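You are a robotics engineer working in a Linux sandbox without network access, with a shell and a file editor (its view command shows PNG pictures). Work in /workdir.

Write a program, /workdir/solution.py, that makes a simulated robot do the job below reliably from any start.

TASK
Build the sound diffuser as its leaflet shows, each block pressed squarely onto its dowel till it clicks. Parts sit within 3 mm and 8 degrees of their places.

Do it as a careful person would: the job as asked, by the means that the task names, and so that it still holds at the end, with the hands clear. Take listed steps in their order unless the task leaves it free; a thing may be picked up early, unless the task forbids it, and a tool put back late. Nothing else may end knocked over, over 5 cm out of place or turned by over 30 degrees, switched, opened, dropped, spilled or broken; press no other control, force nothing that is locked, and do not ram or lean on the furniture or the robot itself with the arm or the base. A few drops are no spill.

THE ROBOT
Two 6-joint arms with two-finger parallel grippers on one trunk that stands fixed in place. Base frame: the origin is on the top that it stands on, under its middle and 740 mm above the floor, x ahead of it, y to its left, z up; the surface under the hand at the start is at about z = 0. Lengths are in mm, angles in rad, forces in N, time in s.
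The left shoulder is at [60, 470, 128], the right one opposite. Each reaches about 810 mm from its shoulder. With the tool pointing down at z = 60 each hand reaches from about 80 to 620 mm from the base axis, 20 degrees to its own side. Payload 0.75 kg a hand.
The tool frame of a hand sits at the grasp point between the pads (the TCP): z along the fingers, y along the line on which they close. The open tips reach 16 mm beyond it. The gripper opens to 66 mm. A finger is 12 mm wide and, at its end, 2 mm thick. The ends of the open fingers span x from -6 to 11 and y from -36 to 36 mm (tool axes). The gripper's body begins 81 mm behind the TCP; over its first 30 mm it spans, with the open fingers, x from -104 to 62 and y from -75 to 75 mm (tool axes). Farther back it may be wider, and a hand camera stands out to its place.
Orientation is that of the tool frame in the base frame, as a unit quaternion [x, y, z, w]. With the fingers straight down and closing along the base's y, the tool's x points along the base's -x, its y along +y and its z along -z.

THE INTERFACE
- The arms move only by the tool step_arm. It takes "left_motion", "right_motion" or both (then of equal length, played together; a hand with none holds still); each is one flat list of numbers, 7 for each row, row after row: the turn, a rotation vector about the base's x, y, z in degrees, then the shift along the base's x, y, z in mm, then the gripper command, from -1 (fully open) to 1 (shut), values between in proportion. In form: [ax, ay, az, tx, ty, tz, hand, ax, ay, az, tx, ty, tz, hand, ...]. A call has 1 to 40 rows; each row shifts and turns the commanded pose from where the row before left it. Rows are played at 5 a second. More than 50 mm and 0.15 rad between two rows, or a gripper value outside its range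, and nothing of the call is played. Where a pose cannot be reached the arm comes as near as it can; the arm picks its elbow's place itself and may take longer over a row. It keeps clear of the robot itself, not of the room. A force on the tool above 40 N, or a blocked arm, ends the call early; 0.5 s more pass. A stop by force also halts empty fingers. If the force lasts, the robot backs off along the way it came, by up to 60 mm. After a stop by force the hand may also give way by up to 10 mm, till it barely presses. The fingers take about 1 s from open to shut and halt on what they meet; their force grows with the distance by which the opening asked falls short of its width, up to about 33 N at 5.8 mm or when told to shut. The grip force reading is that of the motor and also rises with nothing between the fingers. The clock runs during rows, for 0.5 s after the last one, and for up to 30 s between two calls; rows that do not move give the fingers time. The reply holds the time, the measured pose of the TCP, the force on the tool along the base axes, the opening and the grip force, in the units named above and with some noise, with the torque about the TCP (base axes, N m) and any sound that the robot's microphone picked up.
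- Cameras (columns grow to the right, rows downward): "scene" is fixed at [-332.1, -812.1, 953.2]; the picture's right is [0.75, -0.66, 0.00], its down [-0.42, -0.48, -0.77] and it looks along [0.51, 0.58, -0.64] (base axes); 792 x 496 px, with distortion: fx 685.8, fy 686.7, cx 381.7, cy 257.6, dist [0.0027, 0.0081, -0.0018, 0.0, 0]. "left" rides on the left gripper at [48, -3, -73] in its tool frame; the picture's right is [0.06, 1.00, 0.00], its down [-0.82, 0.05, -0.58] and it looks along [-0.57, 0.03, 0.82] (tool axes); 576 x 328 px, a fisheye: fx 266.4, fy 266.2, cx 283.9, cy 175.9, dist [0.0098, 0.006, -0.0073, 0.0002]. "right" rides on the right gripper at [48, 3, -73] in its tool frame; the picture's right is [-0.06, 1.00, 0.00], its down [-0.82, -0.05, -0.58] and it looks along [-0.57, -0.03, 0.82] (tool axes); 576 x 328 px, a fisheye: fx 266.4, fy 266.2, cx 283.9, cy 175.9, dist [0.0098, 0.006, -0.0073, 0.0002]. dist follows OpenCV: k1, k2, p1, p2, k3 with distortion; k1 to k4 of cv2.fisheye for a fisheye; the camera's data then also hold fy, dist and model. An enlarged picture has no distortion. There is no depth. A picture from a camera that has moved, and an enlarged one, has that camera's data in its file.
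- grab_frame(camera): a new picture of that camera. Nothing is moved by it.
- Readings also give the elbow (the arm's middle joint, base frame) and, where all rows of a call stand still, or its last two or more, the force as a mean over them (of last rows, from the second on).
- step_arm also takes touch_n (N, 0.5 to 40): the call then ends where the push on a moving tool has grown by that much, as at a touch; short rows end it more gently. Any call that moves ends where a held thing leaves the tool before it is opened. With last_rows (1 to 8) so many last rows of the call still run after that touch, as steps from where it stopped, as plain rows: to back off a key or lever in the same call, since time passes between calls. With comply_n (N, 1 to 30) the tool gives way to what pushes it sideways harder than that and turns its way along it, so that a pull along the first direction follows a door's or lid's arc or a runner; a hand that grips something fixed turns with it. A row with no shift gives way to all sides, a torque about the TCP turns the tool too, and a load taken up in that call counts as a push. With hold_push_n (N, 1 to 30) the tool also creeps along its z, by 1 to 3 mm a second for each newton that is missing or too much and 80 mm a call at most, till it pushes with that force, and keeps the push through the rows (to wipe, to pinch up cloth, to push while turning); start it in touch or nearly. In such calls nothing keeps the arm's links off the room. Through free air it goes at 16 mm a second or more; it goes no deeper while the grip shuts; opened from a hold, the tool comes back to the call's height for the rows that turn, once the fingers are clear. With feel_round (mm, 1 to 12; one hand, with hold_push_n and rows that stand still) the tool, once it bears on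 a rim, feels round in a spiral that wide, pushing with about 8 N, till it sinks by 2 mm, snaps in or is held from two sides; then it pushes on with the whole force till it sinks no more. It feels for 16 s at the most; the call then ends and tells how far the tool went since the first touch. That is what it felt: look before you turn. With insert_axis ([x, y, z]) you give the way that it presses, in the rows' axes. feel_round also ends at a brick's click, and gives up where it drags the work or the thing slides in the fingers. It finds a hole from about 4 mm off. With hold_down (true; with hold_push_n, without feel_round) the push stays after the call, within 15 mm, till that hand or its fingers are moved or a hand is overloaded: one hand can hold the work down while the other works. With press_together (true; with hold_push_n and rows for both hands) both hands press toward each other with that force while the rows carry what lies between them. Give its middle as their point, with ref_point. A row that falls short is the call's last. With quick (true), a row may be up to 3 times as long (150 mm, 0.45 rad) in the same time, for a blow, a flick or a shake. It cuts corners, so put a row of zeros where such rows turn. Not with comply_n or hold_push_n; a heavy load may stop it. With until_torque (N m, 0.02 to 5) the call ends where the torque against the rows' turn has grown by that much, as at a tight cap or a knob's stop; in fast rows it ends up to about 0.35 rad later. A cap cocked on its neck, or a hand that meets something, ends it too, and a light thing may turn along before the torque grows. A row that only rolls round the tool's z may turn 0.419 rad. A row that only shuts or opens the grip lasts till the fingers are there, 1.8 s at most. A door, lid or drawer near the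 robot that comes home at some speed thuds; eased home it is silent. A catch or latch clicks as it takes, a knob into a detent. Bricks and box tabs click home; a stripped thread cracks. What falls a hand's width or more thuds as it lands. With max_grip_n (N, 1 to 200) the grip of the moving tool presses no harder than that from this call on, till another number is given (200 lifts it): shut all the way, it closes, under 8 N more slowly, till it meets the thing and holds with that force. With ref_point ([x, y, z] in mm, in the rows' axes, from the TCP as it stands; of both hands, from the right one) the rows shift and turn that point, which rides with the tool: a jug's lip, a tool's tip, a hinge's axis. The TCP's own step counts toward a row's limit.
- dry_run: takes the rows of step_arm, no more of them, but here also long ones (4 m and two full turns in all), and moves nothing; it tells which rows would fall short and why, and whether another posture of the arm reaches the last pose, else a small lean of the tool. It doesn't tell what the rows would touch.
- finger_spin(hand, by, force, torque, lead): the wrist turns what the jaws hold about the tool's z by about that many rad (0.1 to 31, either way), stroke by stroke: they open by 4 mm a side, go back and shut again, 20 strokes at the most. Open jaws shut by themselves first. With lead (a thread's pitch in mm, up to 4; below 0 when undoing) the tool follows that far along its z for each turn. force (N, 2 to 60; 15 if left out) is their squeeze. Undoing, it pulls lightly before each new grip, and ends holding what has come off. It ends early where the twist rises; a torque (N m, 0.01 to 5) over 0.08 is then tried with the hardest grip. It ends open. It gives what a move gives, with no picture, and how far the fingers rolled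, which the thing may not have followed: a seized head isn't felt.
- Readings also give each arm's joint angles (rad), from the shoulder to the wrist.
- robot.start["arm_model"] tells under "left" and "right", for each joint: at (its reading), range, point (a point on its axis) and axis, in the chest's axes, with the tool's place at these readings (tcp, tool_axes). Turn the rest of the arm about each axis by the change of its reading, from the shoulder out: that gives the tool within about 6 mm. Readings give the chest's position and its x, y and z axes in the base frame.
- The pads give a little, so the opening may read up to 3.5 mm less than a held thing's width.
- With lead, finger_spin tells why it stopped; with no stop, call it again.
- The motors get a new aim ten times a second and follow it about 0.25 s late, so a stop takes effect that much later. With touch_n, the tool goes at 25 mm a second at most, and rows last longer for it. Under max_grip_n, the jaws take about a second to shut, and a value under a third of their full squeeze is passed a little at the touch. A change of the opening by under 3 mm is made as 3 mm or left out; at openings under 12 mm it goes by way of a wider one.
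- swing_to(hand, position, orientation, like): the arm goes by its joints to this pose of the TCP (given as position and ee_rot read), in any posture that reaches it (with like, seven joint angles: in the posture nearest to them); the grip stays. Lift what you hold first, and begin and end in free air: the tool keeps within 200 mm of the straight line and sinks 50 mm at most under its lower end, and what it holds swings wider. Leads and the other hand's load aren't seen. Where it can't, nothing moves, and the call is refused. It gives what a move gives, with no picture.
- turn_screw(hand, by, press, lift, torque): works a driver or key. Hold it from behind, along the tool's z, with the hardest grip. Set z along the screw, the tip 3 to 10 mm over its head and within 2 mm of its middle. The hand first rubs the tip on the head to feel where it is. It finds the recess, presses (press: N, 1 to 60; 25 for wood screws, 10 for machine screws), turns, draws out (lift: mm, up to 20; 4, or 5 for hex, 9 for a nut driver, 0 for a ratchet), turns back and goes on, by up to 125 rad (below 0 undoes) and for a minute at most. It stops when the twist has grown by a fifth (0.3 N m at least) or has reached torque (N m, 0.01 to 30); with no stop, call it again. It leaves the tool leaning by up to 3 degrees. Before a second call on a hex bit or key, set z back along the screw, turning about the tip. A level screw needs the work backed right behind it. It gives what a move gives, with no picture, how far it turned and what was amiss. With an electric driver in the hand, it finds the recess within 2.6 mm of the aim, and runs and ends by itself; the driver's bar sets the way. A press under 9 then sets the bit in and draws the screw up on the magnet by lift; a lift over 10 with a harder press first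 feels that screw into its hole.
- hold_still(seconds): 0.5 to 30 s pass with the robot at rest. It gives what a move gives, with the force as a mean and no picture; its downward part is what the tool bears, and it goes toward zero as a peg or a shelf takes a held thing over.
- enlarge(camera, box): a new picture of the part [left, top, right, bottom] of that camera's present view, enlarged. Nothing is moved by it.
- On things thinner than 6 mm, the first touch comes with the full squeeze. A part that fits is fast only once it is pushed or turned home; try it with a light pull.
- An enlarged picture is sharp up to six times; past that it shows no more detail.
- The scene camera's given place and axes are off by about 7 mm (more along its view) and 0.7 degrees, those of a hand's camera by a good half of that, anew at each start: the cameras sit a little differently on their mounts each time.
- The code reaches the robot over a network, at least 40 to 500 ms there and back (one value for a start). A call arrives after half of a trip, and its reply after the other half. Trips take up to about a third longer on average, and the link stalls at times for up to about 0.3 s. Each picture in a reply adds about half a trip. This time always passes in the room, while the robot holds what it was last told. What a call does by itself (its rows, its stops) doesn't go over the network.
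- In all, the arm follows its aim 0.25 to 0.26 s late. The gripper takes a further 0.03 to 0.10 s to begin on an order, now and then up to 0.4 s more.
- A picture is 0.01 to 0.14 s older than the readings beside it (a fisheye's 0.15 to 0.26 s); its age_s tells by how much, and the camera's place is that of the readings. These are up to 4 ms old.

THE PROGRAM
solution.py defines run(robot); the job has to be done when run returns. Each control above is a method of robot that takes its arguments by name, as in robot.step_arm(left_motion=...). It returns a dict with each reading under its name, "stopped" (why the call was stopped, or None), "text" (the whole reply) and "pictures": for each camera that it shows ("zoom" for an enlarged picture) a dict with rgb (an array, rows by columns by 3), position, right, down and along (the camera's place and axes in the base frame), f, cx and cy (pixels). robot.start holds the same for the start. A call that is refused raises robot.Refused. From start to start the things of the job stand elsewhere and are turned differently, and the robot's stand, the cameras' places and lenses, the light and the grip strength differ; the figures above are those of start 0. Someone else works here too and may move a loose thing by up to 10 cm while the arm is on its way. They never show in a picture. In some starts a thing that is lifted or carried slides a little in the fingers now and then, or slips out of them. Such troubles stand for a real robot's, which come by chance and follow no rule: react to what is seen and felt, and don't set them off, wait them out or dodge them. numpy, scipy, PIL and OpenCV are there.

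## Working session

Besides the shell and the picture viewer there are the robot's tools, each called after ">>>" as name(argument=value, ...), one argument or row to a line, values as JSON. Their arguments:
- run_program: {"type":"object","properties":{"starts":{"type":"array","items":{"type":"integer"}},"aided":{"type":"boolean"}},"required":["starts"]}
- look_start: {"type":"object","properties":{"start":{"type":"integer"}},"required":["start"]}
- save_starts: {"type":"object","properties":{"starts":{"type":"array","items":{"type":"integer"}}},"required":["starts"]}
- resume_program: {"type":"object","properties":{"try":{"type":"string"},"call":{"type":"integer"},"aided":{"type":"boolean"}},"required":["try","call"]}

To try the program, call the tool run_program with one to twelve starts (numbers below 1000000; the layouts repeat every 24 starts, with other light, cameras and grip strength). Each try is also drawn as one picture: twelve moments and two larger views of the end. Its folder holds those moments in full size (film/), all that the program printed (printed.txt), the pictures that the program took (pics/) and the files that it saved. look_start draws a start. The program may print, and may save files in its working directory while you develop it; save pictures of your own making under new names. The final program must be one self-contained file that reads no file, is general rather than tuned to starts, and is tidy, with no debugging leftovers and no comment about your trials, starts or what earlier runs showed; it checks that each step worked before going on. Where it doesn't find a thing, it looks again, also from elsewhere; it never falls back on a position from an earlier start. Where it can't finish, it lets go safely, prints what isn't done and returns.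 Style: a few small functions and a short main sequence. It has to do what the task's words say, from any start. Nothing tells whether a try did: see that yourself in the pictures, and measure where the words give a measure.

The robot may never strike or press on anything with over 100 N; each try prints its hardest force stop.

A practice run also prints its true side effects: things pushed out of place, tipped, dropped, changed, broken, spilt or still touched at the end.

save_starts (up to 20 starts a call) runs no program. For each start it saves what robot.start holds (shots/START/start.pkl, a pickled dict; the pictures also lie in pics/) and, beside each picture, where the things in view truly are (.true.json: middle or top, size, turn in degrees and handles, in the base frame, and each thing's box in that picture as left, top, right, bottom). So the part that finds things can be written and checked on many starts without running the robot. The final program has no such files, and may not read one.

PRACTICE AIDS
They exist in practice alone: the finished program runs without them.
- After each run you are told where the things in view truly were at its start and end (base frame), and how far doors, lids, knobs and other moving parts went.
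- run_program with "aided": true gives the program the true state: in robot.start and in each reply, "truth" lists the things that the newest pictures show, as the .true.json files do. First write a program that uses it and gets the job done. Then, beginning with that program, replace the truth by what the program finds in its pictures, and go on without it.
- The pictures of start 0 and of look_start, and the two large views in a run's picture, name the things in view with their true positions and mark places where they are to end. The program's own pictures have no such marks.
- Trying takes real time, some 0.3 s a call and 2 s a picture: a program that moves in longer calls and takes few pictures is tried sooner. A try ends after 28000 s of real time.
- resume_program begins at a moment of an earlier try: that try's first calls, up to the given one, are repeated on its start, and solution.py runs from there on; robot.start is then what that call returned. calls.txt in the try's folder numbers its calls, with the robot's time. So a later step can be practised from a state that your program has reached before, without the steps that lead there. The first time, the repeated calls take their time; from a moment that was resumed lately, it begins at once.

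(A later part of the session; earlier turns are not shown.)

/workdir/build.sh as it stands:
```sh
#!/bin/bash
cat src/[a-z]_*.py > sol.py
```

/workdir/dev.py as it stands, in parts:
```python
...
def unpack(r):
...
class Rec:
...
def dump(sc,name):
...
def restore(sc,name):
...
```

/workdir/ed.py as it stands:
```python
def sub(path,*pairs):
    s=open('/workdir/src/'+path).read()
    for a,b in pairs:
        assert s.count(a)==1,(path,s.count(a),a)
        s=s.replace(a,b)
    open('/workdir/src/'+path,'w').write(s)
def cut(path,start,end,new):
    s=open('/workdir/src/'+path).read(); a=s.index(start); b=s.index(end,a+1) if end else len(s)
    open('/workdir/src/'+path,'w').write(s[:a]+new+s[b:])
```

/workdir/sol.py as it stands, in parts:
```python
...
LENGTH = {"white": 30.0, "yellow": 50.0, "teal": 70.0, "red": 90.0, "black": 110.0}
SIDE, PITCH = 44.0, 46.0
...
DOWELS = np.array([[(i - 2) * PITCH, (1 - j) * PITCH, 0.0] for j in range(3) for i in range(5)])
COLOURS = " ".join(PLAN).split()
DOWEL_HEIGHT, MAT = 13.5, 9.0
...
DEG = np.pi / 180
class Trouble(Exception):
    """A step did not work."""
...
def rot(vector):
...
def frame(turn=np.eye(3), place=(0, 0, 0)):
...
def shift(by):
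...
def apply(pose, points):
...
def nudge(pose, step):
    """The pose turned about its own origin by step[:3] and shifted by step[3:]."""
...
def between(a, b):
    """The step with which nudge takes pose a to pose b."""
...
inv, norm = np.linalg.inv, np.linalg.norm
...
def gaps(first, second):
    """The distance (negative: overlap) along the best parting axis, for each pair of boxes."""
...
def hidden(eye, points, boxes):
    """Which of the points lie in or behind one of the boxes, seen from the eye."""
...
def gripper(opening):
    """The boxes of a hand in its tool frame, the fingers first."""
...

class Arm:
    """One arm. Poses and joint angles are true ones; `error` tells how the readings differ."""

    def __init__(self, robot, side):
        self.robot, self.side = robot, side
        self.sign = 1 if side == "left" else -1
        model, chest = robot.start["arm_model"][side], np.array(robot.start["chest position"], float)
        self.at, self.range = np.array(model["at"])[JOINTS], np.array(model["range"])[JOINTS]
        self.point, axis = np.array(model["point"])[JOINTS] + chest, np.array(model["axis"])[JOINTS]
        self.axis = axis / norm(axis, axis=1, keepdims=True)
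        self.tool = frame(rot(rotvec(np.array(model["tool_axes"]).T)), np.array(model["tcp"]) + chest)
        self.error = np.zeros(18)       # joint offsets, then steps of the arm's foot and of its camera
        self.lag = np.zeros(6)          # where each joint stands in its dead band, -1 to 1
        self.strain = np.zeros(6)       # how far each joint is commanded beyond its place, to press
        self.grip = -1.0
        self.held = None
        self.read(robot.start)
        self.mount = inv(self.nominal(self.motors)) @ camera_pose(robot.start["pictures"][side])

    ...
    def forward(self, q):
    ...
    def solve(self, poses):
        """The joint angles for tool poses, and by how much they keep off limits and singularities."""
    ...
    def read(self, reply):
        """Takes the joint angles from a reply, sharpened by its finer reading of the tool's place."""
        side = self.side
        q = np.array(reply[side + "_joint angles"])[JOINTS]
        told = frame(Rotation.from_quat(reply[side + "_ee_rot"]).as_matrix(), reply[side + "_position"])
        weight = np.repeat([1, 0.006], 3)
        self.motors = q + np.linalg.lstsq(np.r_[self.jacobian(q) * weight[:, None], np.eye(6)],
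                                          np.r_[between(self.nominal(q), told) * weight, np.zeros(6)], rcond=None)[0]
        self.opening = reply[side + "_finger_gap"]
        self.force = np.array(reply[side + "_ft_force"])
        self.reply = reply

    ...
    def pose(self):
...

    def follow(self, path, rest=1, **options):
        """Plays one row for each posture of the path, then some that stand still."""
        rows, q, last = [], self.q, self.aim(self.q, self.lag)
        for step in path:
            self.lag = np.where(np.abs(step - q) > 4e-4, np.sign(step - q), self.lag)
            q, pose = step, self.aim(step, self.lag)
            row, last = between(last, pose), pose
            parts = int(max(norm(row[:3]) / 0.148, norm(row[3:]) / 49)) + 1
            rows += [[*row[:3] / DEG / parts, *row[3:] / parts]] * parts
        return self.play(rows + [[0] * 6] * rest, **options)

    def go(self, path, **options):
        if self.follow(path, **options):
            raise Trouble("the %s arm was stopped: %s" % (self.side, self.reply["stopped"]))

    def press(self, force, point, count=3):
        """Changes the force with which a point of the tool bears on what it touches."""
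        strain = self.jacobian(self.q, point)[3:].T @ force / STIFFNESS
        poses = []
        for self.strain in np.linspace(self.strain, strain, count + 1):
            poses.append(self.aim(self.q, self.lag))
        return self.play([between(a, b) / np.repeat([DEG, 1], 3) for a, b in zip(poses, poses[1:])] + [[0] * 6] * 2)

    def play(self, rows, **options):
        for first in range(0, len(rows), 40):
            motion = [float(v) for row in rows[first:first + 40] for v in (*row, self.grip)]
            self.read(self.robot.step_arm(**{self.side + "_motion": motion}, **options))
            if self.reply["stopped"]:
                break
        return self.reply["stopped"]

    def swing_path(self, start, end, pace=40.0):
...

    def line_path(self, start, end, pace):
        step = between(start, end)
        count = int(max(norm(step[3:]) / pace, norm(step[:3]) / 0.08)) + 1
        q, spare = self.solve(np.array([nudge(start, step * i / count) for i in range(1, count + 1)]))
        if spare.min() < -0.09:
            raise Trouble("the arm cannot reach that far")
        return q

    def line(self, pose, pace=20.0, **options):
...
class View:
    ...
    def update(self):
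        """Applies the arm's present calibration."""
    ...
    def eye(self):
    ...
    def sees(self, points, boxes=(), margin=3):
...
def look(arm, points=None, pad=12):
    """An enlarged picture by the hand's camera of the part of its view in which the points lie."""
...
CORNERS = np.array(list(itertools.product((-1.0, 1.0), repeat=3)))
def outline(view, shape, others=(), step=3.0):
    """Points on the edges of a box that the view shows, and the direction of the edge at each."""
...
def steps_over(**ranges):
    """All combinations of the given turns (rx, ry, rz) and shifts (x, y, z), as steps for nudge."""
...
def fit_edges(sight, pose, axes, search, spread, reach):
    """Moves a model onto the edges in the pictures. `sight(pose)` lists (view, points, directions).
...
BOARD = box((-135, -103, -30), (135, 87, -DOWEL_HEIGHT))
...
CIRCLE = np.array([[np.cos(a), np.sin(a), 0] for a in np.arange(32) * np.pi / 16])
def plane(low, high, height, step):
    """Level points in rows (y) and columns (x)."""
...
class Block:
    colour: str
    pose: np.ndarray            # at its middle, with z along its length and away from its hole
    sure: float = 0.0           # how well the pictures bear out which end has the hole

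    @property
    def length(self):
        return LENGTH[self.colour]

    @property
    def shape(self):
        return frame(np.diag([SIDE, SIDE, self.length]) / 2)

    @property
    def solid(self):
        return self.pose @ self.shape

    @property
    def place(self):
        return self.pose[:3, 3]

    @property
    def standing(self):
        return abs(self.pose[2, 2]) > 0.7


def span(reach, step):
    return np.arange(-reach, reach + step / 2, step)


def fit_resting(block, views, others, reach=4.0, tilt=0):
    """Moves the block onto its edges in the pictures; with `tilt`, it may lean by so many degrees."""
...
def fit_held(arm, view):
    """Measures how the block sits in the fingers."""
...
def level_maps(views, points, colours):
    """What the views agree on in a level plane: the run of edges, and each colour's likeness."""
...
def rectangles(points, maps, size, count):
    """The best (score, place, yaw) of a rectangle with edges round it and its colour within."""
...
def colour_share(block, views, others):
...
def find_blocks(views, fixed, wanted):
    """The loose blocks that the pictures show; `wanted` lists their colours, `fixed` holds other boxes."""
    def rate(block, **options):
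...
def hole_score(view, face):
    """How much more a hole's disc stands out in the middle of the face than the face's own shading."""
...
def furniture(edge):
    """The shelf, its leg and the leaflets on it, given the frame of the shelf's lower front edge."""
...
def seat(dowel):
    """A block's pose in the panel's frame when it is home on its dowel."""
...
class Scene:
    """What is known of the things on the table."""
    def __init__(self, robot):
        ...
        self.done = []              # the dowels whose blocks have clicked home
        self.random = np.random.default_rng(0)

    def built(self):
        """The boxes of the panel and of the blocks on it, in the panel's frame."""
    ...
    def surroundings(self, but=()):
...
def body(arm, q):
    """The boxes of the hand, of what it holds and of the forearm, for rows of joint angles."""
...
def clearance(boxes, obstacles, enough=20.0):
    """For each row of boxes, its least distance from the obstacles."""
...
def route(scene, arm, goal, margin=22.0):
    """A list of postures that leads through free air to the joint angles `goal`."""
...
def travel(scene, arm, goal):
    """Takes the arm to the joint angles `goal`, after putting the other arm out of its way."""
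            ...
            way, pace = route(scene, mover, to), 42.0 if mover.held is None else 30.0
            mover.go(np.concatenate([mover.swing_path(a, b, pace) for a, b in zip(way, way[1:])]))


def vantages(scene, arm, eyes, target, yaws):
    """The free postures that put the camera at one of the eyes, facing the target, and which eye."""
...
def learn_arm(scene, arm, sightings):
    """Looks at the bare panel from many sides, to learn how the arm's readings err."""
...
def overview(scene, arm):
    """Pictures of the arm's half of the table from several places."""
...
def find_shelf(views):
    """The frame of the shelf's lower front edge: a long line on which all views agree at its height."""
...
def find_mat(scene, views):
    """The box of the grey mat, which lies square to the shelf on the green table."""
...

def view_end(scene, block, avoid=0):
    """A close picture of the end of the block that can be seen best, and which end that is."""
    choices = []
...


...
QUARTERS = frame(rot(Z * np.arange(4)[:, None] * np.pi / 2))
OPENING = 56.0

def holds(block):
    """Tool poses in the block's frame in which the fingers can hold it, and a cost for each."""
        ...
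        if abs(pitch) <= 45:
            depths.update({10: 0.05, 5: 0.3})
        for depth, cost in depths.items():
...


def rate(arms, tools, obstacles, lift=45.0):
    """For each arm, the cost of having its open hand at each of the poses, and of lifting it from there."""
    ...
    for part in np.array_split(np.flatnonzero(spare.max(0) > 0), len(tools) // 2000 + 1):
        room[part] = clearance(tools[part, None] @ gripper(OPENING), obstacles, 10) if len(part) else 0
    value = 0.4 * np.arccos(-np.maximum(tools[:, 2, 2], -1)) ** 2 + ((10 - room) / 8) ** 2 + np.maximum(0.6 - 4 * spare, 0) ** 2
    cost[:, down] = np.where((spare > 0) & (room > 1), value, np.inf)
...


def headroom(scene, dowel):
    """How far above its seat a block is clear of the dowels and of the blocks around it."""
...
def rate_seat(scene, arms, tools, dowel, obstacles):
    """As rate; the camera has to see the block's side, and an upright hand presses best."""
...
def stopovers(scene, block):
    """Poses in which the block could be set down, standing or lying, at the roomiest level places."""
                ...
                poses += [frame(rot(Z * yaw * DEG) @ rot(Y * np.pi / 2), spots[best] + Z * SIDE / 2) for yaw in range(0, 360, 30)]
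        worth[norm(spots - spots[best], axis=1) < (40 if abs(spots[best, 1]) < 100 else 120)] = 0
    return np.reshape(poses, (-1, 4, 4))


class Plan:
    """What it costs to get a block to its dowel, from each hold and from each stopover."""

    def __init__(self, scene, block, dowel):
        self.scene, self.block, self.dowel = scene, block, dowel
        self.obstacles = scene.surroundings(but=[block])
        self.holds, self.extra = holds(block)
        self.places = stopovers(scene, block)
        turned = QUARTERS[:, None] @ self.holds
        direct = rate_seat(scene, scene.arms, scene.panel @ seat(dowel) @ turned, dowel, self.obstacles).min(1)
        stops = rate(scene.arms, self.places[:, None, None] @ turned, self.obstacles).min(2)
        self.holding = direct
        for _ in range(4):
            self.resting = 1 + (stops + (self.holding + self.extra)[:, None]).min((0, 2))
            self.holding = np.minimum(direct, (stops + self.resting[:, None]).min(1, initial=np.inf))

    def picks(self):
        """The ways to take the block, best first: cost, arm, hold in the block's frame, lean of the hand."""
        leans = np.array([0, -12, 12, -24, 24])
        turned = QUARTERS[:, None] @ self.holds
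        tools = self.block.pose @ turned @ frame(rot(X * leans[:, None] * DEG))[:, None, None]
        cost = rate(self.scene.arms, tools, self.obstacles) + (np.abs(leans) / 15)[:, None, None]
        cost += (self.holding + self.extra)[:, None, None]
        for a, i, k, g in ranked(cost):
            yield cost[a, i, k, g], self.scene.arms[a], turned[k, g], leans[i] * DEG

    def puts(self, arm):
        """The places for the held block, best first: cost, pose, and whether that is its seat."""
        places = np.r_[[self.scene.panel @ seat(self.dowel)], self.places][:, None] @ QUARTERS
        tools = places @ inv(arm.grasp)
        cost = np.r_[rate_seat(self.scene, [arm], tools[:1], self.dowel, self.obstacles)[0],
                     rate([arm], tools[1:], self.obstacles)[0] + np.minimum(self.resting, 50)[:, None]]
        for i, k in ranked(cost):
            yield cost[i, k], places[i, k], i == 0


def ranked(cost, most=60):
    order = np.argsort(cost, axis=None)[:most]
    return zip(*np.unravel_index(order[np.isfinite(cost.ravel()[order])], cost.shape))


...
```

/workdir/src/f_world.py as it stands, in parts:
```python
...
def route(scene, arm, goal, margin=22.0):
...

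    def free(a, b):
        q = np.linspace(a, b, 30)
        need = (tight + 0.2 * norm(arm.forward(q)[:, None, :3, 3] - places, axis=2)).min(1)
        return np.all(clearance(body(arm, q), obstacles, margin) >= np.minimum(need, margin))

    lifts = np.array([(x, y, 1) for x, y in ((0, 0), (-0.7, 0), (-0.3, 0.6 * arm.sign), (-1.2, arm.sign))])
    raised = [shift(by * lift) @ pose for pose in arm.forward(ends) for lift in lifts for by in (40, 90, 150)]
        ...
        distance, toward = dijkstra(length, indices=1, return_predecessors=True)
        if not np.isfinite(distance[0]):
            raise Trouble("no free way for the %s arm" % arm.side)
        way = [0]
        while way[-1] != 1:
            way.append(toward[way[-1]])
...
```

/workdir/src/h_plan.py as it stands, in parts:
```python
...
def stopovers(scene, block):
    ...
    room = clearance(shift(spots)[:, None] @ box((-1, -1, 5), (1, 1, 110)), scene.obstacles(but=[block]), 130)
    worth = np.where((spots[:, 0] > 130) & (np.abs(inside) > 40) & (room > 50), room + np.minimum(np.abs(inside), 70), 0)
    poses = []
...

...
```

```bash
cd /workdir; python3 - <<'E'
from ed import *
sub('b_arm.py',
("        self.held = None\n","        self.held = self.grasp = None   # the block in the fingers and its pose in the tool's frame\n        self.clicked = False\n"),
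("        self.force = np.array(reply[side + \"_ft_force\"])\n","        self.clicked |= any(word in str(reply.get(\"heard\")) for word in (\"snap\", \"click\"))\n"),
("""            if self.reply["stopped"]:
                break
        return self.reply["stopped"]
""","""            if self.reply["stopped"]:
                self.strain = np.zeros(6)
                raise Trouble("the %s arm %s" % (self.side, self.reply["stopped"]))
"""),
("        return self.play(rows + [[0] * 6] * rest, **options)","        self.play(rows + [STILL])"),
("def follow(self, path, rest=1, **options):","def follow(self, path):"),
("then some that stand still","then one that stands still"),
("        return self.play([between(a, b) / np.repeat([DEG, 1], 3) for a, b in zip(poses, poses[1:])] + [[0] * 6] * 2)",
 "        self.play([between(a, b) / np.repeat([DEG, 1], 3) for a, b in zip(poses, poses[1:])] + [STILL] * 2)"),
("def play(self, rows, **options):","def play(self, rows):"),
("""_motion": motion}, **options))""","""_motion": motion}))"""),
("\n\nclass Arm:","STILL = [0.0] * 6\n\n\nclass Arm:"))
cut('b_arm.py','    def go(self','    def press(','')
cut('b_arm.py','    def line_path',None,'''    def line(self, end, pace=12.0):
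        """Takes the tool straight to the pose."""
        step = between(self.pose, end)
        count = int(max(norm(step[3:]) / pace, norm(step[:3]) / 0.08)) + 1
        q, spare = self.solve(np.array([nudge(self.pose, step * i / count) for i in range(1, count + 1)]))
        if spare.min() < -0.09:
            raise Trouble("the %s arm cannot reach that far" % self.side)
        self.follow(q)

    def creep(self, pose, point):
        """A small step to the pose. The big joints do not turn back for a trifle; the wrist makes up for it."""
        move = self.solve(pose)[0] - self.q
        stay = (move * self.lag < 0) & (np.abs(move) < 3e-3) & (np.arange(6) < 3)
        jacobian = self.jacobian(self.q, point) * np.repeat([80, 1], 3)[:, None]
        move[~stay] = np.linalg.lstsq(jacobian[:, ~stay], jacobian @ move, rcond=None)[0]
        self.follow([self.q + move * ~stay])

    def fingers(self, opening):
        self.grip = float(np.clip(1 - opening / 33, -1, 1))
        self.play([STILL] * 3)
''')
sub('f_world.py',("mover.go(","mover.follow("))
sub('e_blocks.py',('''def span(reach''','''def span(reach'''),
('''        return abs(self.pose[2, 2]) > 0.7
''','''        return abs(self.pose[2, 2]) > 0.7

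    def end(self, sign):
        """The frame of the face at the hole's end (-1) or at the other (1)."""
        return self.pose @ shift(Z * sign * self.length / 2)
'''))
cut('g_survey.py','def view_end',None,'''def find_panel(scene, views):
    """Finds the panel again, wherever it has got to, with the blocks that are on it."""
    points = plane((60, -500), (600, 500), scene.panel[2, 3] - DOWEL_HEIGHT, 4.0)
    poses = [scene.panel]
    for _, place, yaw in rectangles(points, level_maps(views, points, ["wood"]), (270, 190), 2):
        turn = rot(Z * yaw) @ rot(Z * np.pi * (rot(Z * yaw)[:, 0] @ scene.panel[:3, 0] < 0))
        poses.append(frame(turn, place + Z * DOWEL_HEIGHT) @ shift(-BOARD[:3, 3] * (1, 1, 0)))
    scene.panel, quality = max((fit_panel(scene, views, pose, 7) for pose in poses), key=lambda fit: fit[1])
    if quality < 0.3:
        raise Trouble("the panel is not to be seen")


def survey(scene):
    """Looks over the whole table and finds the blocks that are still loose."""
    views = [view for arm in scene.arms for view in overview(scene, arm)]
    if scene.mat is None:
        scene.shelf = find_shelf(views)
    else:
        find_panel(scene, views)
    wanted = [colour for dowel, colour in enumerate(COLOURS) if dowel not in scene.done]
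    scene.blocks = find_blocks(views, [*scene.panel @ scene.built(), *furniture(scene.shelf)], wanted)
    if scene.mat is None:
        scene.mat = find_mat(scene, views)


# ---------------------------------------------------------------- close looks

def fit_panel(scene, views, pose, reach):
    """The panel's pose and how well it fits, from its edges, its free dowels and the blocks on it."""
    def sight(pose):
        boxes, found = pose @ scene.built(), []
        for view in views:
            others = [*boxes, *furniture(scene.shelf), *(block.solid for block in scene.blocks)]
            others += [view.tool @ view.arm.grasp @ view.arm.held.shape] if view.arm.held else []
            found += [(view, *outline(view, shape, others)) for shape in boxes]
            tips = apply(pose, np.delete(DOWELS, scene.done, 0) - 1.5 * Z)
            outward, rims = np.tile(CIRCLE[::2], (len(tips), 1)), (tips[:, None] + 4 * CIRCLE[::2]).reshape(-1, 3)
            far = view.sees(rims, others) & (np.sum((rims - view.eye) * outward, 1) > -25)
            found.append((view, rims[far], np.cross(Z, outward[far])))
        return found

    search = steps_over(x=span(reach, 1), y=span(reach, 1), rz=span(reach / 2, 0.5) * DEG)
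    return fit_edges(sight, pose, np.eye(3), search, [1e-4, 1e-4, 0.01, 2, 2, 0.01], 2 * reach + 2)


def confirm(scene, block, view):
    """Refits a block, and those next to it, to a close picture."""
    for other in scene.blocks:
        if norm(other.place - block.place) < 140:
            trial, rest = Block(other.colour, other.pose), scene.obstacles(but=[other])
            if fit_resting(trial, [view], rest, 7 if other is block else 4) * colour_share(trial, [view], rest) > 0.22:
                other.pose = trial.pose
            elif other is block:
                raise Trouble("the %s block is no longer where it was" % block.colour)


def end_vantages(scene, block, sign):
    """Postures from which the camera sees one end of the block: worth, arm, joint angles, that end."""
    face = block.end(sign)
    ways = np.array([rot(Z * around * DEG) @ rot(Y * lean * DEG) @ Z
                     for lean in (10, 25, 35, 45, 55) for around in range(0, 360, 20)])
    facing, ring, obstacles = sign * ways @ face[:3, 2], apply(face, CIRCLE[::4] * 13), scene.obstacles(but=[block])
    for distance in (190, 280):
        eyes = face[:3, 3] + distance * ways
        good = [f > 0.3 and not hidden(eye, ring, obstacles).any() for eye, f in zip(eyes, facing)]
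        for arm in scene.arms if any(good) else ():
            q, index = vantages(scene, arm, eyes[good], face[:3, 3], np.arange(-3, 3, 0.5))
            worth = facing[good][index] - distance / 2000 - 0.05 * norm(q - arm.q, axis=1)
            if len(q):
                yield worth.max(), arm, q[worth.argmax()], sign


def find_hole(scene, block):
    """Looks at the block's ends till it is plain which has the hole, and turns its frame to suit."""
    choices, evidence = [*end_vantages(scene, block, 1), *end_vantages(scene, block, -1)], 0.0
    while choices and abs(evidence) < 1:
        _, arm, q, sign = max(choices, key=lambda choice: choice[0])
        choices = [choice for choice in choices if choice[3] != sign]
        travel(scene, arm, q)
        view, seen = look(arm, apply(block.solid, CORNERS), 8), Block(block.colour, block.pose)
        rest = scene.obstacles(but=[block])
        if fit_resting(seen, [view], rest, 6) * colour_share(seen, [view], rest) < 0.22:
            raise Trouble("the %s block is no longer where it was" % block.colour)
        evidence -= sign * (hole_score(view, seen.end(sign)) - 0.11) / 0.07
    block.sure = abs(evidence) >= 1
    if evidence < 0 or (not evidence and block.pose[2, 2] < -0.7):
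        block.pose = block.pose @ frame(rot(X * np.pi))
''')
sub('e_blocks.py',("    sure: float = 0.0           # how well the pictures bear out which end has the hole","    sure: bool = False          # whether a picture has shown which end has the hole"))
sub('h_plan.py',("OPENING = 56.0","OPENING = 52.0\n# How a hand may lean off a block, in degrees, and by how much it then keeps back.\nLEANS = [(0, 0), (0, 8), (-12, 0), (12, 0), (-23, 6), (23, 6), (-34, 10), (34, 10)]"),
("depths.update({10: 0.05, 5: 0.3})","depths.update({10: 0.05, 5: 0.3, 2: 0.7})"),
("gripper(OPENING), obstacles, 10)","gripper(OPENING), obstacles, 12)"),("((10 - room) / 8) ** 2","((12 - room) / 10) ** 2"),
("(40 if abs(spots[best, 1]) < 100 else 120)","(40 if abs(spots[best, 1]) < 100 else 90)"))
cut('h_plan.py','class Plan:',None,'''class Plan:
    """What it costs to get a block to its dowel (with None: just to get it out of the way)."""

    def __init__(self, scene, block, dowel):
        self.scene, self.block, self.dowel = scene, block, dowel
        self.obstacles = scene.surroundings(but=[block])
        self.holds, self.extra = holds(block)
        self.places = stopovers(scene, block)
        turned = QUARTERS[:, None] @ self.holds
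        stops = rate(scene.arms, self.places[:, None, None] @ turned, self.obstacles).min(2)
        if dowel is None:
            self.resting = 9.0 * (norm(self.places[:, :3, 3] - block.place, axis=1) < 100)
            self.holding = (stops + self.resting[:, None]).min(1, initial=np.inf)
        else:
            self.holding = direct = rate_seat(scene, scene.arms, self.goal @ turned, dowel, self.obstacles).min(1)
            for _ in range(4):
                self.resting = 1 + (stops + (self.holding + self.extra)[:, None]).min((0, 2))
                self.holding = np.minimum(direct, (stops + self.resting[:, None]).min(1, initial=np.inf))

    @property
    def goal(self):
        return self.scene.panel @ seat(self.dowel)

    def pick(self):
        """The best way to take the block, or None."""
        turned = QUARTERS[:, None] @ self.holds
        offsets = np.array([frame(rot(X * lean * DEG)) @ shift(-back * Z) for lean, back in LEANS])
        cost = rate(self.scene.arms, self.block.pose @ turned @ offsets[:, None, None], self.obstacles)
        cost += np.array([(lean / 12) ** 2 + back / 12 for lean, back in LEANS])[:, None, None]
        cost += (self.holding + self.extra + self.scene.whim(self.holding.shape))[:, None, None]
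        for a, i, k, g in ranked(cost):
            arm, (lean, back) = self.scene.arms[a], LEANS[i]
            move = approach(arm, self.block.pose @ turned[k, g] @ offsets[i], self.block.solid, self.obstacles, lean)
            if move:
                move.cost, move.grasp = cost[a, i, k, g], shift(back * Z) @ inv(turned[k, g])
                return move

    def put(self, arm):
        """The best way to put the held block down; one with no hover goes to the seat."""
        tools = self.places[:, None] @ QUARTERS @ inv(arm.grasp)
        cost = rate([arm], tools, self.obstacles)[0] + np.minimum(self.resting, 50)[:, None] + self.scene.whim(tools.shape[:2])
        if self.dowel is not None and self.block.sure:
            seats = (self.goal @ QUARTERS @ inv(arm.grasp))[None]
            tools, cost = np.r_[tools, seats], np.r_[cost, rate_seat(self.scene, [arm], seats, self.dowel, self.obstacles)[0]]
        for i, k in ranked(cost):
            move = (Move(arm, tools[i, k], None, 56) if i == len(self.places) else
                    approach(arm, tools[i, k], tools[i, k] @ arm.grasp @ self.block.shape, self.obstacles))
            if move:
                return move
        raise Trouble("no place for the %s block" % self.block.colour)


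def ranked(cost, most=100):
    order = np.argsort(cost, axis=None)[:most]
    return zip(*np.unravel_index(order[np.isfinite(cost.ravel()[order])], cost.shape))


@dataclass
class Move:
    arm: Arm
    tool: np.ndarray            # where the hand takes the block or lets it go
    hover: np.ndarray           # from there to where it is clear
    opening: float
    cost: float = 0.0
    grasp: np.ndarray = None


def approach(arm, tool, solid, obstacles, lean=0):
    """How wide the hand opens at a pose, and the way by which it and the block come and go."""
    openings = np.arange(50, 67, 2.0)
    room = clearance(tool @ np.array([gripper(opening) for opening in openings]), obstacles)
    margin = np.minimum(room, (openings - SIDE * (np.cos(lean * DEG) + np.sin(abs(lean) * DEG))) / 2)
    opening = openings[(margin + openings / 100).argmax()]
    for way, length in itertools.product((Z, Z - 0.5 * X, -tool[:3, 2], Z - 1.2 * X), (60, 45)):
        way = way - tool[:3, 1] * (way @ tool[:3, 1])
        hover = length * way / norm(way)
        steps = shift(np.linspace(0, 1, 8)[:, None] * hover)
        hand = clearance((steps @ tool)[:, None] @ gripper(opening), obstacles)
        load = clearance((steps @ solid)[:, None], obstacles)
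        if (min(margin.max(), hand.min()) > 1 and hand.min() > min(hand[0] - 1.5, 4) and load.min() > min(load[0], 0) - 1
                and load[-1] > 0 and arm.solve(steps @ tool)[1].min() > 0):
            return Move(arm, tool, hover, opening)
''')
sub('f_world.py',("        self.random = np.random.default_rng(0)\n",'''        self.setbacks = 0           # how often the present block has given trouble

    def whim(self, shape):
        """Extra costs that make a plan differ from those that have failed."""
        return np.random.default_rng(self.setbacks).random(shape) * 0.4 * max(self.setbacks - 1, 0)
'''))
E
cat > src/i_work.py <<'E'

# ---------------------------------------------------------------- handling

def advance(arm, goal, way, point, stride, steer=True):
    """Goes to the pose in strides against `way`. Returns how far short of it a point of the tool was held up."""
    def height():
        return (apply(arm.pose, point) - apply(goal, point)) @ way

    owed = 0.0
    for _ in range(40):
        before = height()
        if before < 1.0:
            break
        step = min(max(before if before < 1.4 * stride else stride, 2.0), 15 - owed)
        arm.creep(shift(way * (before - step)) @ goal if steer else shift(-way * step) @ arm.pose, point)
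        made = before - height()
        owed = max(0.5 * owed if made > 0.6 * step else owed + step - made, 0)
        if owed > 7 and made < 1:
            arm.play([[0, 0, 0, *way * (owed - 2)], STILL])
            return height()
    return 0.0


def steady(arm, goal, point, within=0.7):
    """Brings a point of the tool plumb over or under its place in the pose."""
    for _ in range(5):
        off = apply(arm.pose, point) - apply(goal, point)
        if norm(off[:2]) < within and norm(between(arm.pose, goal)[:3]) < 0.9 * DEG:
            break
        arm.creep(shift(Z * (off[2] - 0.3)) @ goal, point)


def check_hold(arm):
    """Makes sure that the block is still in the fingers, and measures how it sits there."""
    if abs(arm.opening - SIDE + 0.8) > 2:
        raise Trouble("the %s block is not properly in the fingers" % arm.held.colour)
    if fit_held(arm, look(arm, apply(arm.pose @ arm.grasp @ arm.held.shape, CORNERS))) < 0.25:
        raise Trouble("the %s block does not show in the fingers" % arm.held.colour)


def take(scene, block, move):
    """Takes hold of the block and lifts it clear."""
    arm, hold, way = move.arm, inv(block.pose) @ move.tool, move.hover / norm(move.hover)
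    if abs(arm.opening - move.opening) > 1.5:
        arm.fingers(move.opening)
    travel(scene, arm, arm.solve(shift(move.hover) @ move.tool)[0])
    confirm(scene, block, look(arm, apply(block.pose, CORNERS * 70)))
    tool = block.pose @ hold
    arm.creep(shift(move.hover - 2 * way) @ tool, 12 * Z)
    if advance(arm, tool, way, 12 * Z, 10) > 3:
        raise Trouble("the fingers met something at the %s block" % block.colour)
    arm.fingers(0)
    if arm.opening < SIDE - 4:
        raise Trouble("the fingers missed the %s block" % block.colour)
    seen = inv(arm.pose) @ block.pose
    arm.held, arm.grasp = block, frame(move.grasp[:3, :3], seen[:3, 3] * (1, 0, 1))
    scene.blocks.remove(block)
    arm.line(shift(move.hover) @ arm.pose)
    check_hold(arm)


def let_go(arm, opening, hover):
    arm.fingers(opening)
    arm.held = None
    arm.line(shift(hover) @ arm.pose)


def set_down(scene, move):
    """Sets the held block down at a stopover."""
    arm, block, way = move.arm, move.arm.held, move.hover / norm(move.hover)
    place = move.tool @ arm.grasp
    travel(scene, arm, arm.solve(shift(move.hover) @ move.tool)[0])
    check_hold(arm)
    tool, middle = place @ inv(arm.grasp), arm.grasp[:3, 3]
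    if advance(arm, shift(5 * way) @ tool, way, middle, 12) or not 8 < advance(arm, shift(-14 * Z) @ tool, Z, middle, 3) < 19:
        raise Trouble("the %s block did not come down on level ground" % block.colour)
    block.pose = frame(place[:3, :3], (*apply(arm.pose, middle)[:2], place[2, 3]))
    scene.blocks.append(block)
    let_go(arm, move.opening, move.hover)


def lower_onto_dowel(scene, arm, dowel, turn):
    """Threads the held block between its neighbours and onto its dowel. Tells whether that worked."""
    tool, foot = scene.panel @ seat(dowel) @ turn @ inv(arm.grasp), apply(arm.grasp, -Z * arm.held.length / 2)
    ledges = {DOWEL_HEIGHT: np.zeros(3)}
    for other in scene.done:
        away = scene.panel[:3, :3] @ (DOWELS[dowel] - DOWELS[other]) / PITCH
        if norm(away) < 1.5:
            level = LENGTH[COLOURS[other]]
            ledges[level] = ledges.get(level, 0) + 1.2 * away * (norm(away) < 1.1)
    offsets = [np.zeros(3), *(2.2 * rot(Z * DEG * around) @ X for around in (0, 180, 60, 240, 120, 300))]
    for level in sorted(ledges, reverse=True):
        while offsets:
            goal = shift(ledges[level] + offsets[0]) @ tool
            if advance(arm, shift(Z * (level + 4)) @ goal, Z, foot, 12) > 2:
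                return False
            steady(arm, goal, foot)
            if advance(arm, shift(Z * (level - 5)) @ goal, Z, foot, 3) < 1.5:
                break
            offsets.pop(0)
            arm.line(shift(9 * Z) @ arm.pose)
    if offsets:
        advance(arm, tool, Z, foot, 4, steer=False)
    return bool(offsets)


def press_home(arm, point, forces):
    """Presses down ever harder till the block clicks or the hand slides."""
    height = apply(arm.pose, point)[2]
    for force in forces:
        if arm.clicked or apply(arm.pose, point)[2] < height - 6:
            break
        arm.press(-force * Z, point)
    if arm.strain.any():
        arm.press(0 * Z, point)


def press_with_fingertips(scene, arm, dowel):
    """Presses on the top of a block that is on its dowel but has not clicked."""
    top = Block(COLOURS[dowel], scene.panel @ seat(dowel)).end(1)[:3, 3]
    tool = frame(arm.pose[:3, :3], top - 16 * arm.pose[:3, 2])
    arm.fingers(0)
    if 12 < advance(arm, shift(-14 * Z) @ tool, Z, 16 * Z, 5) < 30:
        press_home(arm, 16 * Z, (10, 17, 23, 28, 32))
    arm.line(shift(40 * Z) @ tool)


def seat_block(scene, move, dowel):
    """Puts the held block on its dowel and presses it till it clicks."""
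    arm, block, high = move.arm, move.arm.held, headroom(scene, dowel)
    turn = frame(np.rint((inv(scene.panel) @ move.tool @ arm.grasp)[:3, :3]))
    arm.clicked = False
    travel(scene, arm, arm.solve(shift(high * Z) @ move.tool)[0])
    for _ in range(3):
        check_hold(arm)
        panel, quality = fit_panel(scene, [look(arm, apply(scene.panel @ BOARD, CORNERS))], scene.panel, 4)
        if quality < 0.3:
            raise Trouble("the panel is no longer where it was")
        scene.panel = panel
        if lower_onto_dowel(scene, arm, dowel, turn):
            break
        arm.line(shift(Z * (high + move.tool[2, 3] - arm.pose[2, 3])) @ arm.pose)
    else:
        block.sure = False
        raise Trouble("the %s block does not go onto its dowel" % block.colour)
    press_home(arm, apply(arm.grasp, -Z * block.length / 2), (9, 15, 20, 24))
    let_go(arm, move.opening, 45 * Z)
    if not arm.clicked:
        press_with_fingertips(scene, arm, dowel)
    if not arm.clicked:
        raise Trouble("the %s block has not clicked" % block.colour)
    scene.done.append(dowel)


# ---------------------------------------------------------------- the job

def choose(scene, blocks, dowel):
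    """The plan and the pick for whichever of the blocks is easiest, or None."""
    plans = [Plan(scene, block, dowel) for block in blocks]
    options = [(plan, move) for plan in plans for move in [plan.pick()] if move]
    return min(options, key=lambda option: option[1].cost, default=None)


def transfer(scene, dowel):
    """Takes a block one move nearer to the dowel: onto it, to a stopover, or another out of its way."""
    blocks = [block for block in scene.blocks if block.colour == COLOURS[dowel]]
    if not blocks:
        raise Trouble("no %s block is to be seen" % COLOURS[dowel])
    choice = choose(scene, blocks, dowel)
    if choice and not choice[0].block.sure:
        find_hole(scene, choice[0].block)
        choice = choose(scene, [choice[0].block], dowel)
    if not choice:
        solids = np.array([block.solid for block in blocks])
        near = [b for b in scene.blocks if b not in blocks and gaps(b.solid[None], solids).min() < 35]
        choice = choose(scene, near, None)
    if not choice:
        raise Trouble("no %s block can be taken" % COLOURS[dowel])
    plan, move = choice
    take(scene, plan.block, move)
    move = plan.put(move.arm)
    if move.hover is None:
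        seat_block(scene, move, dowel)
    else:
        set_down(scene, move)


def back_off(scene):
    """Sets down what a hand holds, takes the hands clear and looks over the table anew."""
    for arm in scene.arms:
        if arm.held and arm.opening < 25:
            arm.held = None
        if arm.pose[2, 3] < 200:
            arm.line(shift(40 * Z) @ arm.pose)
        if arm.held:
            set_down(scene, Plan(scene, arm.held, None).put(arm))
        if arm.opening < 60:
            arm.fingers(66)
    survey(scene)


def order(scene):
    """The dowels in the leaflet's order of colours; of a colour, the farthest first."""
    def reach(dowel):
        return min(norm(apply(scene.panel, DOWELS[dowel]) - arm.point[0]) for arm in scene.arms)
    return sorted(range(len(DOWELS)), key=lambda dowel: (LENGTH[COLOURS[dowel]], -reach(dowel)))
E
./build.sh
cat >> dev.py <<'E'
def trace(robot,sc):
    """Logs the main steps of sol to out.txt."""
    import sol,functools; from sol import DEG,norm,between,apply,inv
    np.set_printoptions(suppress=True,linewidth=250,precision=1); f=open('out.txt','w'); t0=time.time()
    def say(*a): print('%d'%robot.n,*a,file=f,flush=True)
    def wrap(name,pre=None,post=None):
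        fn=getattr(sol,name)
        def g(*a,**k):
            s=pre(*a,**k) if pre else None
            r=fn(*a,**k)
            if post: post(s,r,*a,**k)
            return r
        setattr(sol,name,g)
    tl=lambda T:'tilt %d/%d'%(round(np.arcsin(T[2,0])/DEG),round(np.arcsin(T[2,1])/DEG))
    st=lambda s:np.r_[s[:3]/DEG,s[3:]]
    def tr(sc,d): dump(sc,'s%d.pkl'%robot.n); say('--- dowel',d,sol.COLOURS[d],'sim %d real %d'%(max(a.reply['time'] for a in sc.arms),time.time()-t0))
    wrap('transfer',tr)
    wrap('take',lambda sc,b,m:say('take',m.arm.side,b.colour,'S' if b.standing else 'L',b.place,tl(m.tool),'open',m.opening,'cost %.1f'%m.cost,'grasp',m.grasp[:3,3]))
    wrap('set_down',lambda sc,m:say('set_down',(m.tool@m.arm.grasp)[:3,3],tl(m.tool)))
    wrap('seat_block',lambda sc,m,d:say('seat',m.tool[:3,3],tl(m.tool)))
    wrap('confirm',lambda sc,b,v:b.pose,lambda p,r,sc,b,v:say(' confirm',st(between(p,b.pose))[2:]))
    wrap('fit_held',lambda a,v:a.grasp,lambda p,r,a,v:say(' held q%.2f'%r,st(between(p,a.grasp))[[1,3,4,5]],'gap',a.opening))
    wrap('fit_panel',None,lambda p,r,sc,V,pose,reach:say(' panel q%.2f'%r[1],st(between(pose,r[0]))[2:5]))
    wrap('hole_score',None,lambda p,r,v,F:say(' hole %.2f'%r))
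    wrap('advance',lambda *a,**k:robot.n,lambda n,r,arm,goal,way,point,*a,**k:r and say(' stall %.1f'%r,'from call',n,'off',apply(arm.pose,point)-apply(goal,point)))
    wrap('lower_onto_dowel',lambda *a:robot.n,lambda n,r,sc,arm,d,turn:say(' lowered',r,'in',robot.n-n,st(between(sc.panel@sol.seat(d)@turn,arm.pose@arm.grasp))))
    wrap('press_home',lambda a,p,F:(robot.n,a.pose[2,3]),lambda s,r,a,p,F:say(' press',F[0],'calls',robot.n-s[0],'clicked',a.clicked,'dz %.1f'%(a.pose[2,3]-s[1])))
    wrap('survey',None,lambda s,r,sc:say('survey',len(sc.blocks),'of',15-len(sc.done)))
    return say
E
cat > solution.py <<'E'
import sys; sys.path.insert(0,'/workdir')
import sol,dev,traceback,cv2; from sol import Trouble
cv2.setNumThreads(1)
def run(robot):
    robot=dev.Rec(robot); sc=sol.Scene(robot); say=dev.trace(robot,sc); S=[]
    try:
        for arm in sc.arms: sol.learn_arm(sc,arm,S)
        del S; sol.survey(sc); bad=0
        for d in sol.order(sc):
            sc.setbacks=0
            while d not in sc.done:
                try: sol.transfer(sc,d)
                except Trouble as t:
                    say('TROUBLE',t); sc.setbacks+=1; bad+=1
                    if sc.setbacks>1 or bad>3: return
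                    sol.back_off(sc)
        say('DONE')
    except Exception: say(traceback.format_exc())
E
cat > p16.py <<'E'
import sys,time,os; sys.path.insert(0,'/workdir')
from sol import *; import dev,pickle,sol,glob
np.set_printoptions(suppress=True,linewidth=250,precision=1)
def load(run,n=None):
    if n is None: n=min(int(f.split('/s')[-1][:-4]) for f in glob.glob(f'runs/{run}/s[0-9]*.pkl'))
    f=open(f'runs/{run}/log.pkl','rb'); R=type('R',(),{})(); R.start=dev.unpack(pickle.load(f)[2])
    return dev.restore(Scene(R),f'runs/{run}/s{n}.pkl')
def tilt(T): return int(round(np.arcsin(T[2,0])/DEG))
out=[]
def go(sc,arm,q):
    route(sc,arm,q); arm.motors=q-arm.error[:6]
def take_(sc,b,m):
    a=m.arm; a.opening=m.opening; go(sc,a,a.solve(shift(m.hover)@m.tool)[0]); a.held,a.grasp,a.opening=b,m.grasp,43.2; sc.blocks.remove(b)
    lean=round(np.arcsin(min(abs(m.tool[:3,1]@np.cross(b.pose[:3,:3]@m.grasp[:3,:3].T@Y,m.tool[:3,0])),1))/DEG); lean=round(np.arccos(min(np.abs(m.tool[:3,1]@b.pose[:3,:3]).max(),1))/DEG)
    out.append('%s%s%s%d%s'%(a.side[0].upper(),b.colour[0] if b.colour!=cur else '','s' if b.standing else 'l',tilt(m.tool),'~%d'%lean if lean else ''))
def down_(sc,m):
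    a=m.arm; go(sc,a,a.solve(shift(m.hover)@m.tool)[0]); b=a.held; b.pose=m.tool@a.grasp; sc.blocks.append(b); a.held=None; a.opening=m.opening; out[-1]+='>%d'%tilt(m.tool)
def seat_(sc,m,d):
    a=m.arm; go(sc,a,a.solve(shift(headroom(sc,d)*Z)@m.tool)[0]); sc.done.append(d); a.held=None; a.opening=56; a.motors=a.solve(shift(45*Z)@m.tool)[0]-a.error[:6]
    r=clearance((shift(np.linspace(0,headroom(sc,d),12)[:,None]*Z)@m.tool)[:,None]@gripper(56),sc.surroundings()[np.arange(len(sc.surroundings()))!=9+len(sc.done)-1])
    out[-1]+='>%d'%tilt(m.tool)
def hole_(sc,b):
    b.sure=True
    if (b.pose[2,2]<0 if b.standing else rng.random()<.5): b.pose=b.pose@frame(rot(X*np.pi))
if __name__=='__main__':
  sol.take,sol.set_down,sol.seat_block,sol.find_hole=take_,down_,seat_,hole_
  for run in sys.argv[1:]:
    sc=load(run); rng=np.random.default_rng(1); t0=time.time(); out.clear()
    for d in order(sc):
        cur=COLOURS[d]; out.append('|%s%d'%(cur[0],d))
        try:
            for it in range(8):
                if d not in sc.done: transfer(sc,d)
        except Trouble as t: out.append('**%s**'%t); sc.done.append(d); [setattr(a,'held',None) for a in sc.arms]
    print(run,len(sc.blocks),'%.0fs'%(time.time()-t0),' '.join(out),flush=True)
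E
export OMP_NUM_THREADS=1; (python3 p16.py 013_start3 013_start4 013_start10 > /tmp/o1 2>&1 &  python3 p16.py 014_start14 014_start16 013_start21 >/tmp/o2 2>&1; wait); cat /tmp/o1 /tmp/o2
```

```text
013_start3 7 52s |w5 Ls0>0 |w11 Ls-13>-15 |w3 **no white block is to be seen** |y1 Rs0>0 |y12 Rs0>0 |y9 Rs-45>-45 Rs0>0 |t10 Ll30>-60 Ls0>0 |t7 Rl-45>45 **no free way for the right arm** |t4 **no free way for the right arm** |r0 **no free way for the right arm** |r8 **no free way for the right arm** |r14 **no free way for the right arm** |b6 Ls-30>-30 |b2 **no free way for the right arm** |b13 Ll15>15 Ll45>-45 **no free way for the right arm**
013_start4 0 42s |w5 Ls-15>-14 |w11 Ls-30>-29 |w3 **no white block is to be seen** |y12 Ls-30>-29 |y1 Rs-15>-14 |y9 Rs30~12>30 Ls0>0 |t10 Rs-31>-29 |t7 Rl45>-45 Ls0>-1 |t4 Ll15~12>15 Ll45>-45 Ls0>1 |r0 Ls-15>-15 |r14 Rs1>0 Ls0>-1 |r8 Ll15>-75 Ls0>0 |b6 Ll-15>75 Ls-15>-15 |b13 Ll-60~12>30 Ls0>-1 |b2 Rl-60>30 Ls0>0
013_start10 0 39s |w11 Ls0>0 |w3 Ls0>0 |w5 Ls-30>-30 |y9 Ls-30>-30 |y12 Rs-15>-15 |y1 Rs-30>-30 |t10 Rl45>-45 Rs0>0 |t4 Ll15>-75 Ls0>0 |t7 Rl0>0 Rl45>-45 Ls0>0 |r14 Ll30>-60 Ls-30>-30 |r8 Rl45>-45 Ls0>0 |r0 Ll0~23>0 Ll45>-45 Ls0>0 |b13 Ls-15>-15 |b6 Rs-30>-30 |b2 Ll-45>45 Ls0>0
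014_start14 2 75s |w3 Ls-15>-15 |w11 Ls0>0 |w5 Ls0>0 |y1 Rs0>0 Ls0>0 |y12 Rs0>0 |y9 Rs0>0 |t4 Ls0>0 Rs0>0 |t7 Rl0>0 Rl45>-45 Ls0>0 |t10 Rl0>0 Rl45>-45 Ls0>0 |r8 Ls-15>-15 |r0 **no free way for the left arm** |r14 Rl0>0 Rl45>-45 Rs0>0 |b2 Rs0>0 **no free way for the left arm** |b13 Rs-15>-15 |b6 Ll0>0 Ll45>-45 Ls-15>-15
014_start16 0 62s |w11 Ls-15>-15 |w5 Ls0>0 Rs0>0 |w3 Ls0>0 |y12 Rs-14>-15 |y1 Rs0>0 |y9 Rs0~12>0 Ls0>0 |t7 Rl30>-60 Ls0>0 |t10 Rl30>-60 Rs0>0 |t4 Ll15>-75 Ls0>0 |r8 Rs0>0 Ls0>0 |r14 Ll-15>-15 Ll45>-45 Ls0>0 |r0 Ll30>-60 Rs0>0 |b13 Ls-15>-15 |b6 Ls-30>-30 |b2 Rl30>-60 Ls-15>-15
013_start21 1 84s |w3 Ls-15>-15 |w11 Ls-45>-45 Ls0>0 |w5 Ls0~23>0 |y1 Rs0>0 Ls0>0 |y12 Ls15>15 Ls0>0 |y9 Rs-30>-30 |t7 Rl45>-45 Ls0>0 |t4 Ll0>0 Ll45>-45 Rs0>0 |t10 Rl-45>45 Ls0>0 |r8 Ll15>-75 Rs-15>-15 |r0 Ll15>-75 Ls0>0 |r14 Rl0~12>0 Rl45>-45 Rs0>0 |b2 Ll30>-60 Ls-30>-30 |b13 Ll30>-60 Rs-15>-15 |b6 Rl0>0 Rl45>-45 **no free way for the left arm**
```

```bash
cd /workdir; cat > p18.py <<'E'
import p16; from p16 import *
sol.take,sol.set_down,sol.seat_block,sol.find_hole=take_,down_,seat_,hole_
r0=sol.route
def rr(sc,arm,goal,margin=22.):
    try: return r0(sc,arm,goal)
    except Trouble:
        O=sc.surroundings(but=[arm.held])
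        for nm,q in (('start',arm.q),('goal',goal)):
            g=gaps(body(arm,q)[0],O); i,j=np.unravel_index(g.argmin(),g.shape); print(nm,q,arm.forward(q)[:3,3],'min',g.min().round(1),'part',i,'obst',j,O[j][:3,3])
            for lift in ((0,0,1),(-.7,0,1),(-.3,.6*arm.sign,1),(-1.2,arm.sign,1)):
                Q,sp=arm.solve(shift(np.array([40,90,150])[:,None]*lift)@arm.forward(q)); print('   ',np.round(sp*100),clearance(body(arm,Q),O))
        raise SystemExit
p16.route=rr
run=sys.argv[1]; sc=load(run); p16.rng=np.random.default_rng(1)
for d in order(sc):
    p16.cur=COLOURS[d]
    try:
        for it in range(8):
            if d not in sc.done: transfer(sc,d)
    except Trouble: sc.done.append(d)
E
export OMP_NUM_THREADS=1; (python3 p18.py 013_start3 > /tmp/o1 2>&1; python3 p18.py 013_start21 >>/tmp/o1 2>&1) &  python3 p18.py 014_start14 >/tmp/o2 2>&1; wait; cat /tmp/o1 /tmp/o2
```

```text
start [-0.4 -0.   2.4  1.   1.   1.1] [ 378.5 -448.7   88.5] min 11.0 part 1 obst 31 [ 380.3 -445.7   44. ]
    [71. 81. 75.] [20. 20. 20.]
    [63. 64. 52.] [20. 20. 20.]
    [71. 74. 49.] [20. 20. 20.]
    [64. 52. 15.] [20. 20. 20.]
goal [ 0.1 -0.1  2.   0.   1.2 -1. ] [ 380.3 -445.7  128. ] min 32.5 part 0 obst 31 [ 380.3 -445.7   44. ]
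    [75. 58. 38.] [20. 20. 20.]
    [75. 57. 35.] [20. 20. 20.]
    [75. 58. 38.] [20. 20. 20.]
    [75. 55. 32.] [20. 20. 20.]
start [ 1.   0.6  1.3  1.1  1.4 -1.8] [160.2 -53.5 156.6] min 40.1 part 13 obst 22 [327.5 -22.5  80.9]
    [58. 54. 39.] [20. 20. 20.]
    [63. 68. 67.] [ 20.   -0.8 -41.3]
    [64. 60. 52.] [20.  20.  17.2]
    [72. 76. 81.] [ 14.2 -12.4 -11.3]
goal [ 1.3  0.3  1.5  0.2  1.6 -2.4] [134.4  75.5 158.9] min 16.8 part 14 obst 2 [-12.5   0.  200. ]
    [37. 20. -3.] [16.7 16.7 16.7]
    [40. 25.  6.] [ -1.8 -36.8 -58.2]
    [41. 29. 11.] [14.2  1.1 20. ]
    [45. 36. 23.] [-19.9   7.2  20. ]
start [ 0.9  0.7  0.8  0.2  1.4 -0.7] [390.7 -18.  129.9] min 10.9 part 1 obst 18 [390.9 -19.3  71.1]
    [ 13. -25. -25.] [20. 20. 20.]
    [34. 28.  5.] [20. 20. 20.]
    [44. 50. 45.] [20. 20. 20.]
    [67. 75. 63.] [20. 20. 20.]
goal [ 0.4  0.2  1.8  0.   0.9 -0.1] [457.7 294.5  94.9] min 24.3 part 1 obst 25 [484.  279.6  30. ]
    [71. 87. 73.] [20. 20. 20.]
    [68. 83. 77.] [20. 20. 20.]
    [69. 84. 76.] [20. 20. 20.]
    [67. 85. 65.] [20. 20. 20.]
```

```bash
cd /workdir; python3 - <<'E'
from ed import *
sub('f_world.py',
("        need = (tight + 0.2 * norm(arm.forward(q)[:, None, :3, 3] - places, axis=2)).min(1)","        need = (tight + 0.2 * np.maximum(norm(arm.forward(q)[:, None, :3, 3] - places, axis=2) - 40, 0)).min(1)"),
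("""        if not np.isfinite(distance[0]):
""","""        if not np.isfinite(distance[0]):
            if margin > 10:
                return route(scene, arm, goal, margin / 1.6)
"""),
("(0, 0), (-0.7, 0), (-0.3, 0.6 * arm.sign), (-1.2, arm.sign))","(0, 0), (-0.7, 0), (0.6, 0), (-0.3, 0.6 * arm.sign), (-1.2, arm.sign))"))
sub('i_work.py',("    let_go(arm, move.opening, 45 * Z)","    let_go(arm, move.opening, Z * (apply(arm.pose @ arm.grasp, Z * block.length / 2)[2] - arm.pose[2, 3] + 36))"))
sub('h_plan.py',("(spots[:, 0] > 130)","(spots[:, 0] > 150)"))
E
./build.sh; export OMP_NUM_THREADS=1; (python3 p16.py 013_start3 013_start21 > /tmp/o1 2>&1 &  python3 -m cProfile -s tottime p16.py 014_start14 013_start17 2>&1 | head -16 >/tmp/o2; wait); cat /tmp/o1 /tmp/o2
```

```text
013_start3 0 58s |w5 Ls0>0 |w11 Ls-13>-15 |w3 **no white block is to be seen** |y1 Rs0>0 |y12 Rs0>0 |y9 Rs-45>-45 Rs0>0 |t10 Ll30>-60 Ls0>0 |t7 Rl-45>45 Rs0>0 |t4 Rl30>-60 Rs0>0 |r0 Rs-30>-30 |r8 Ll0>0 Ll45>-45 Rs0>0 |r14 Lbl0>0 Ll-60>30 Rs0>0 |b6 Ls-30>-30 |b2 Ll30>-60 Rs-15>-15 |b13 Rl-15>75 Rs0>0
013_start21 0 56s |w3 Ls-15>-15 |w11 Ls-45>-45 Ls0>0 |w5 Ls0~23>0 |y1 Rs0>0 Ls0>0 |y12 Ls15>15 Ls0>0 |y9 Rs-30>-30 |t7 Rl45>-45 Ls0>0 |t4 Ll0>0 Ll45>-45 Rs0>0 |t10 Rl-45>45 Ls0>0 |r8 Ll15>-75 Ls-15>-15 |r0 Ll15>-75 Ls0>0 |r14 Rl0~12>0 Rl45>-45 Rs0>0 |b2 Ll30>-60 Ls-30>-30 |b13 Ll30>-60 Rs-15>-15 |b6 Rl0>0 Rl45>-45 Ls-15>-15
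014_start14 0 91s |w3 Ls-15>-15 |w11 Ls0>0 |w5 Ls0>0 |y1 Rs0>0 Ls0>0 |y12 Rs0>0 |y9 Rs0>0 |t4 Ls0>0 Rs0>0 |t7 Rl0>0 Rl45>-45 Ls0>0 |t10 Rl0>0 Rl45>-45 Ls0>0 |r8 Ls-15>-15 |r0 Ll-15>-15 Ll45>-45 Ls0>0 |r14 Rl0>0 Rl45>-45 Rs0>0 |b2 Rs0>0 Ls-30>-30 |b13 Ll15>15 Ll45>-45 Rs-15>-15 |b6 Ll0>0 Ll45>-45 Ls-15>-15
         8618691 function calls (8601363 primitive calls) in 91.737 seconds

   Ordered by: internal time

   ncalls  tottime  percall  cumtime  percall filename:lineno(function)
   404379   41.442    0.000   41.442    0.000 {method 'reduce' of 'numpy.ufunc' objects}
     1954   21.362    0.011   75.445    0.039 sol.py:778(clearance)
     1206    5.201    0.004   10.896    0.009 sol.py:174(solve)
    17498    4.164    0.000   16.755    0.001 sol.py:78(gaps)
    60227    2.798    0.000    2.882    0.000 sol.py:32(rot)
    24036    2.520    0.000    3.908    0.000 numeric.py:1556(cross)
      276    2.036    0.007   85.959    0.311 sol.py:1065(rate)
   114696    1.453    0.000    4.279    0.000 _linalg.py:2623(norm)
    58484    1.062    0.000    2.023    0.000 _linalg.py:557(inv)
     9648    0.546    0.000    3.095    0.000 sol.py:183(<lambda>)
```

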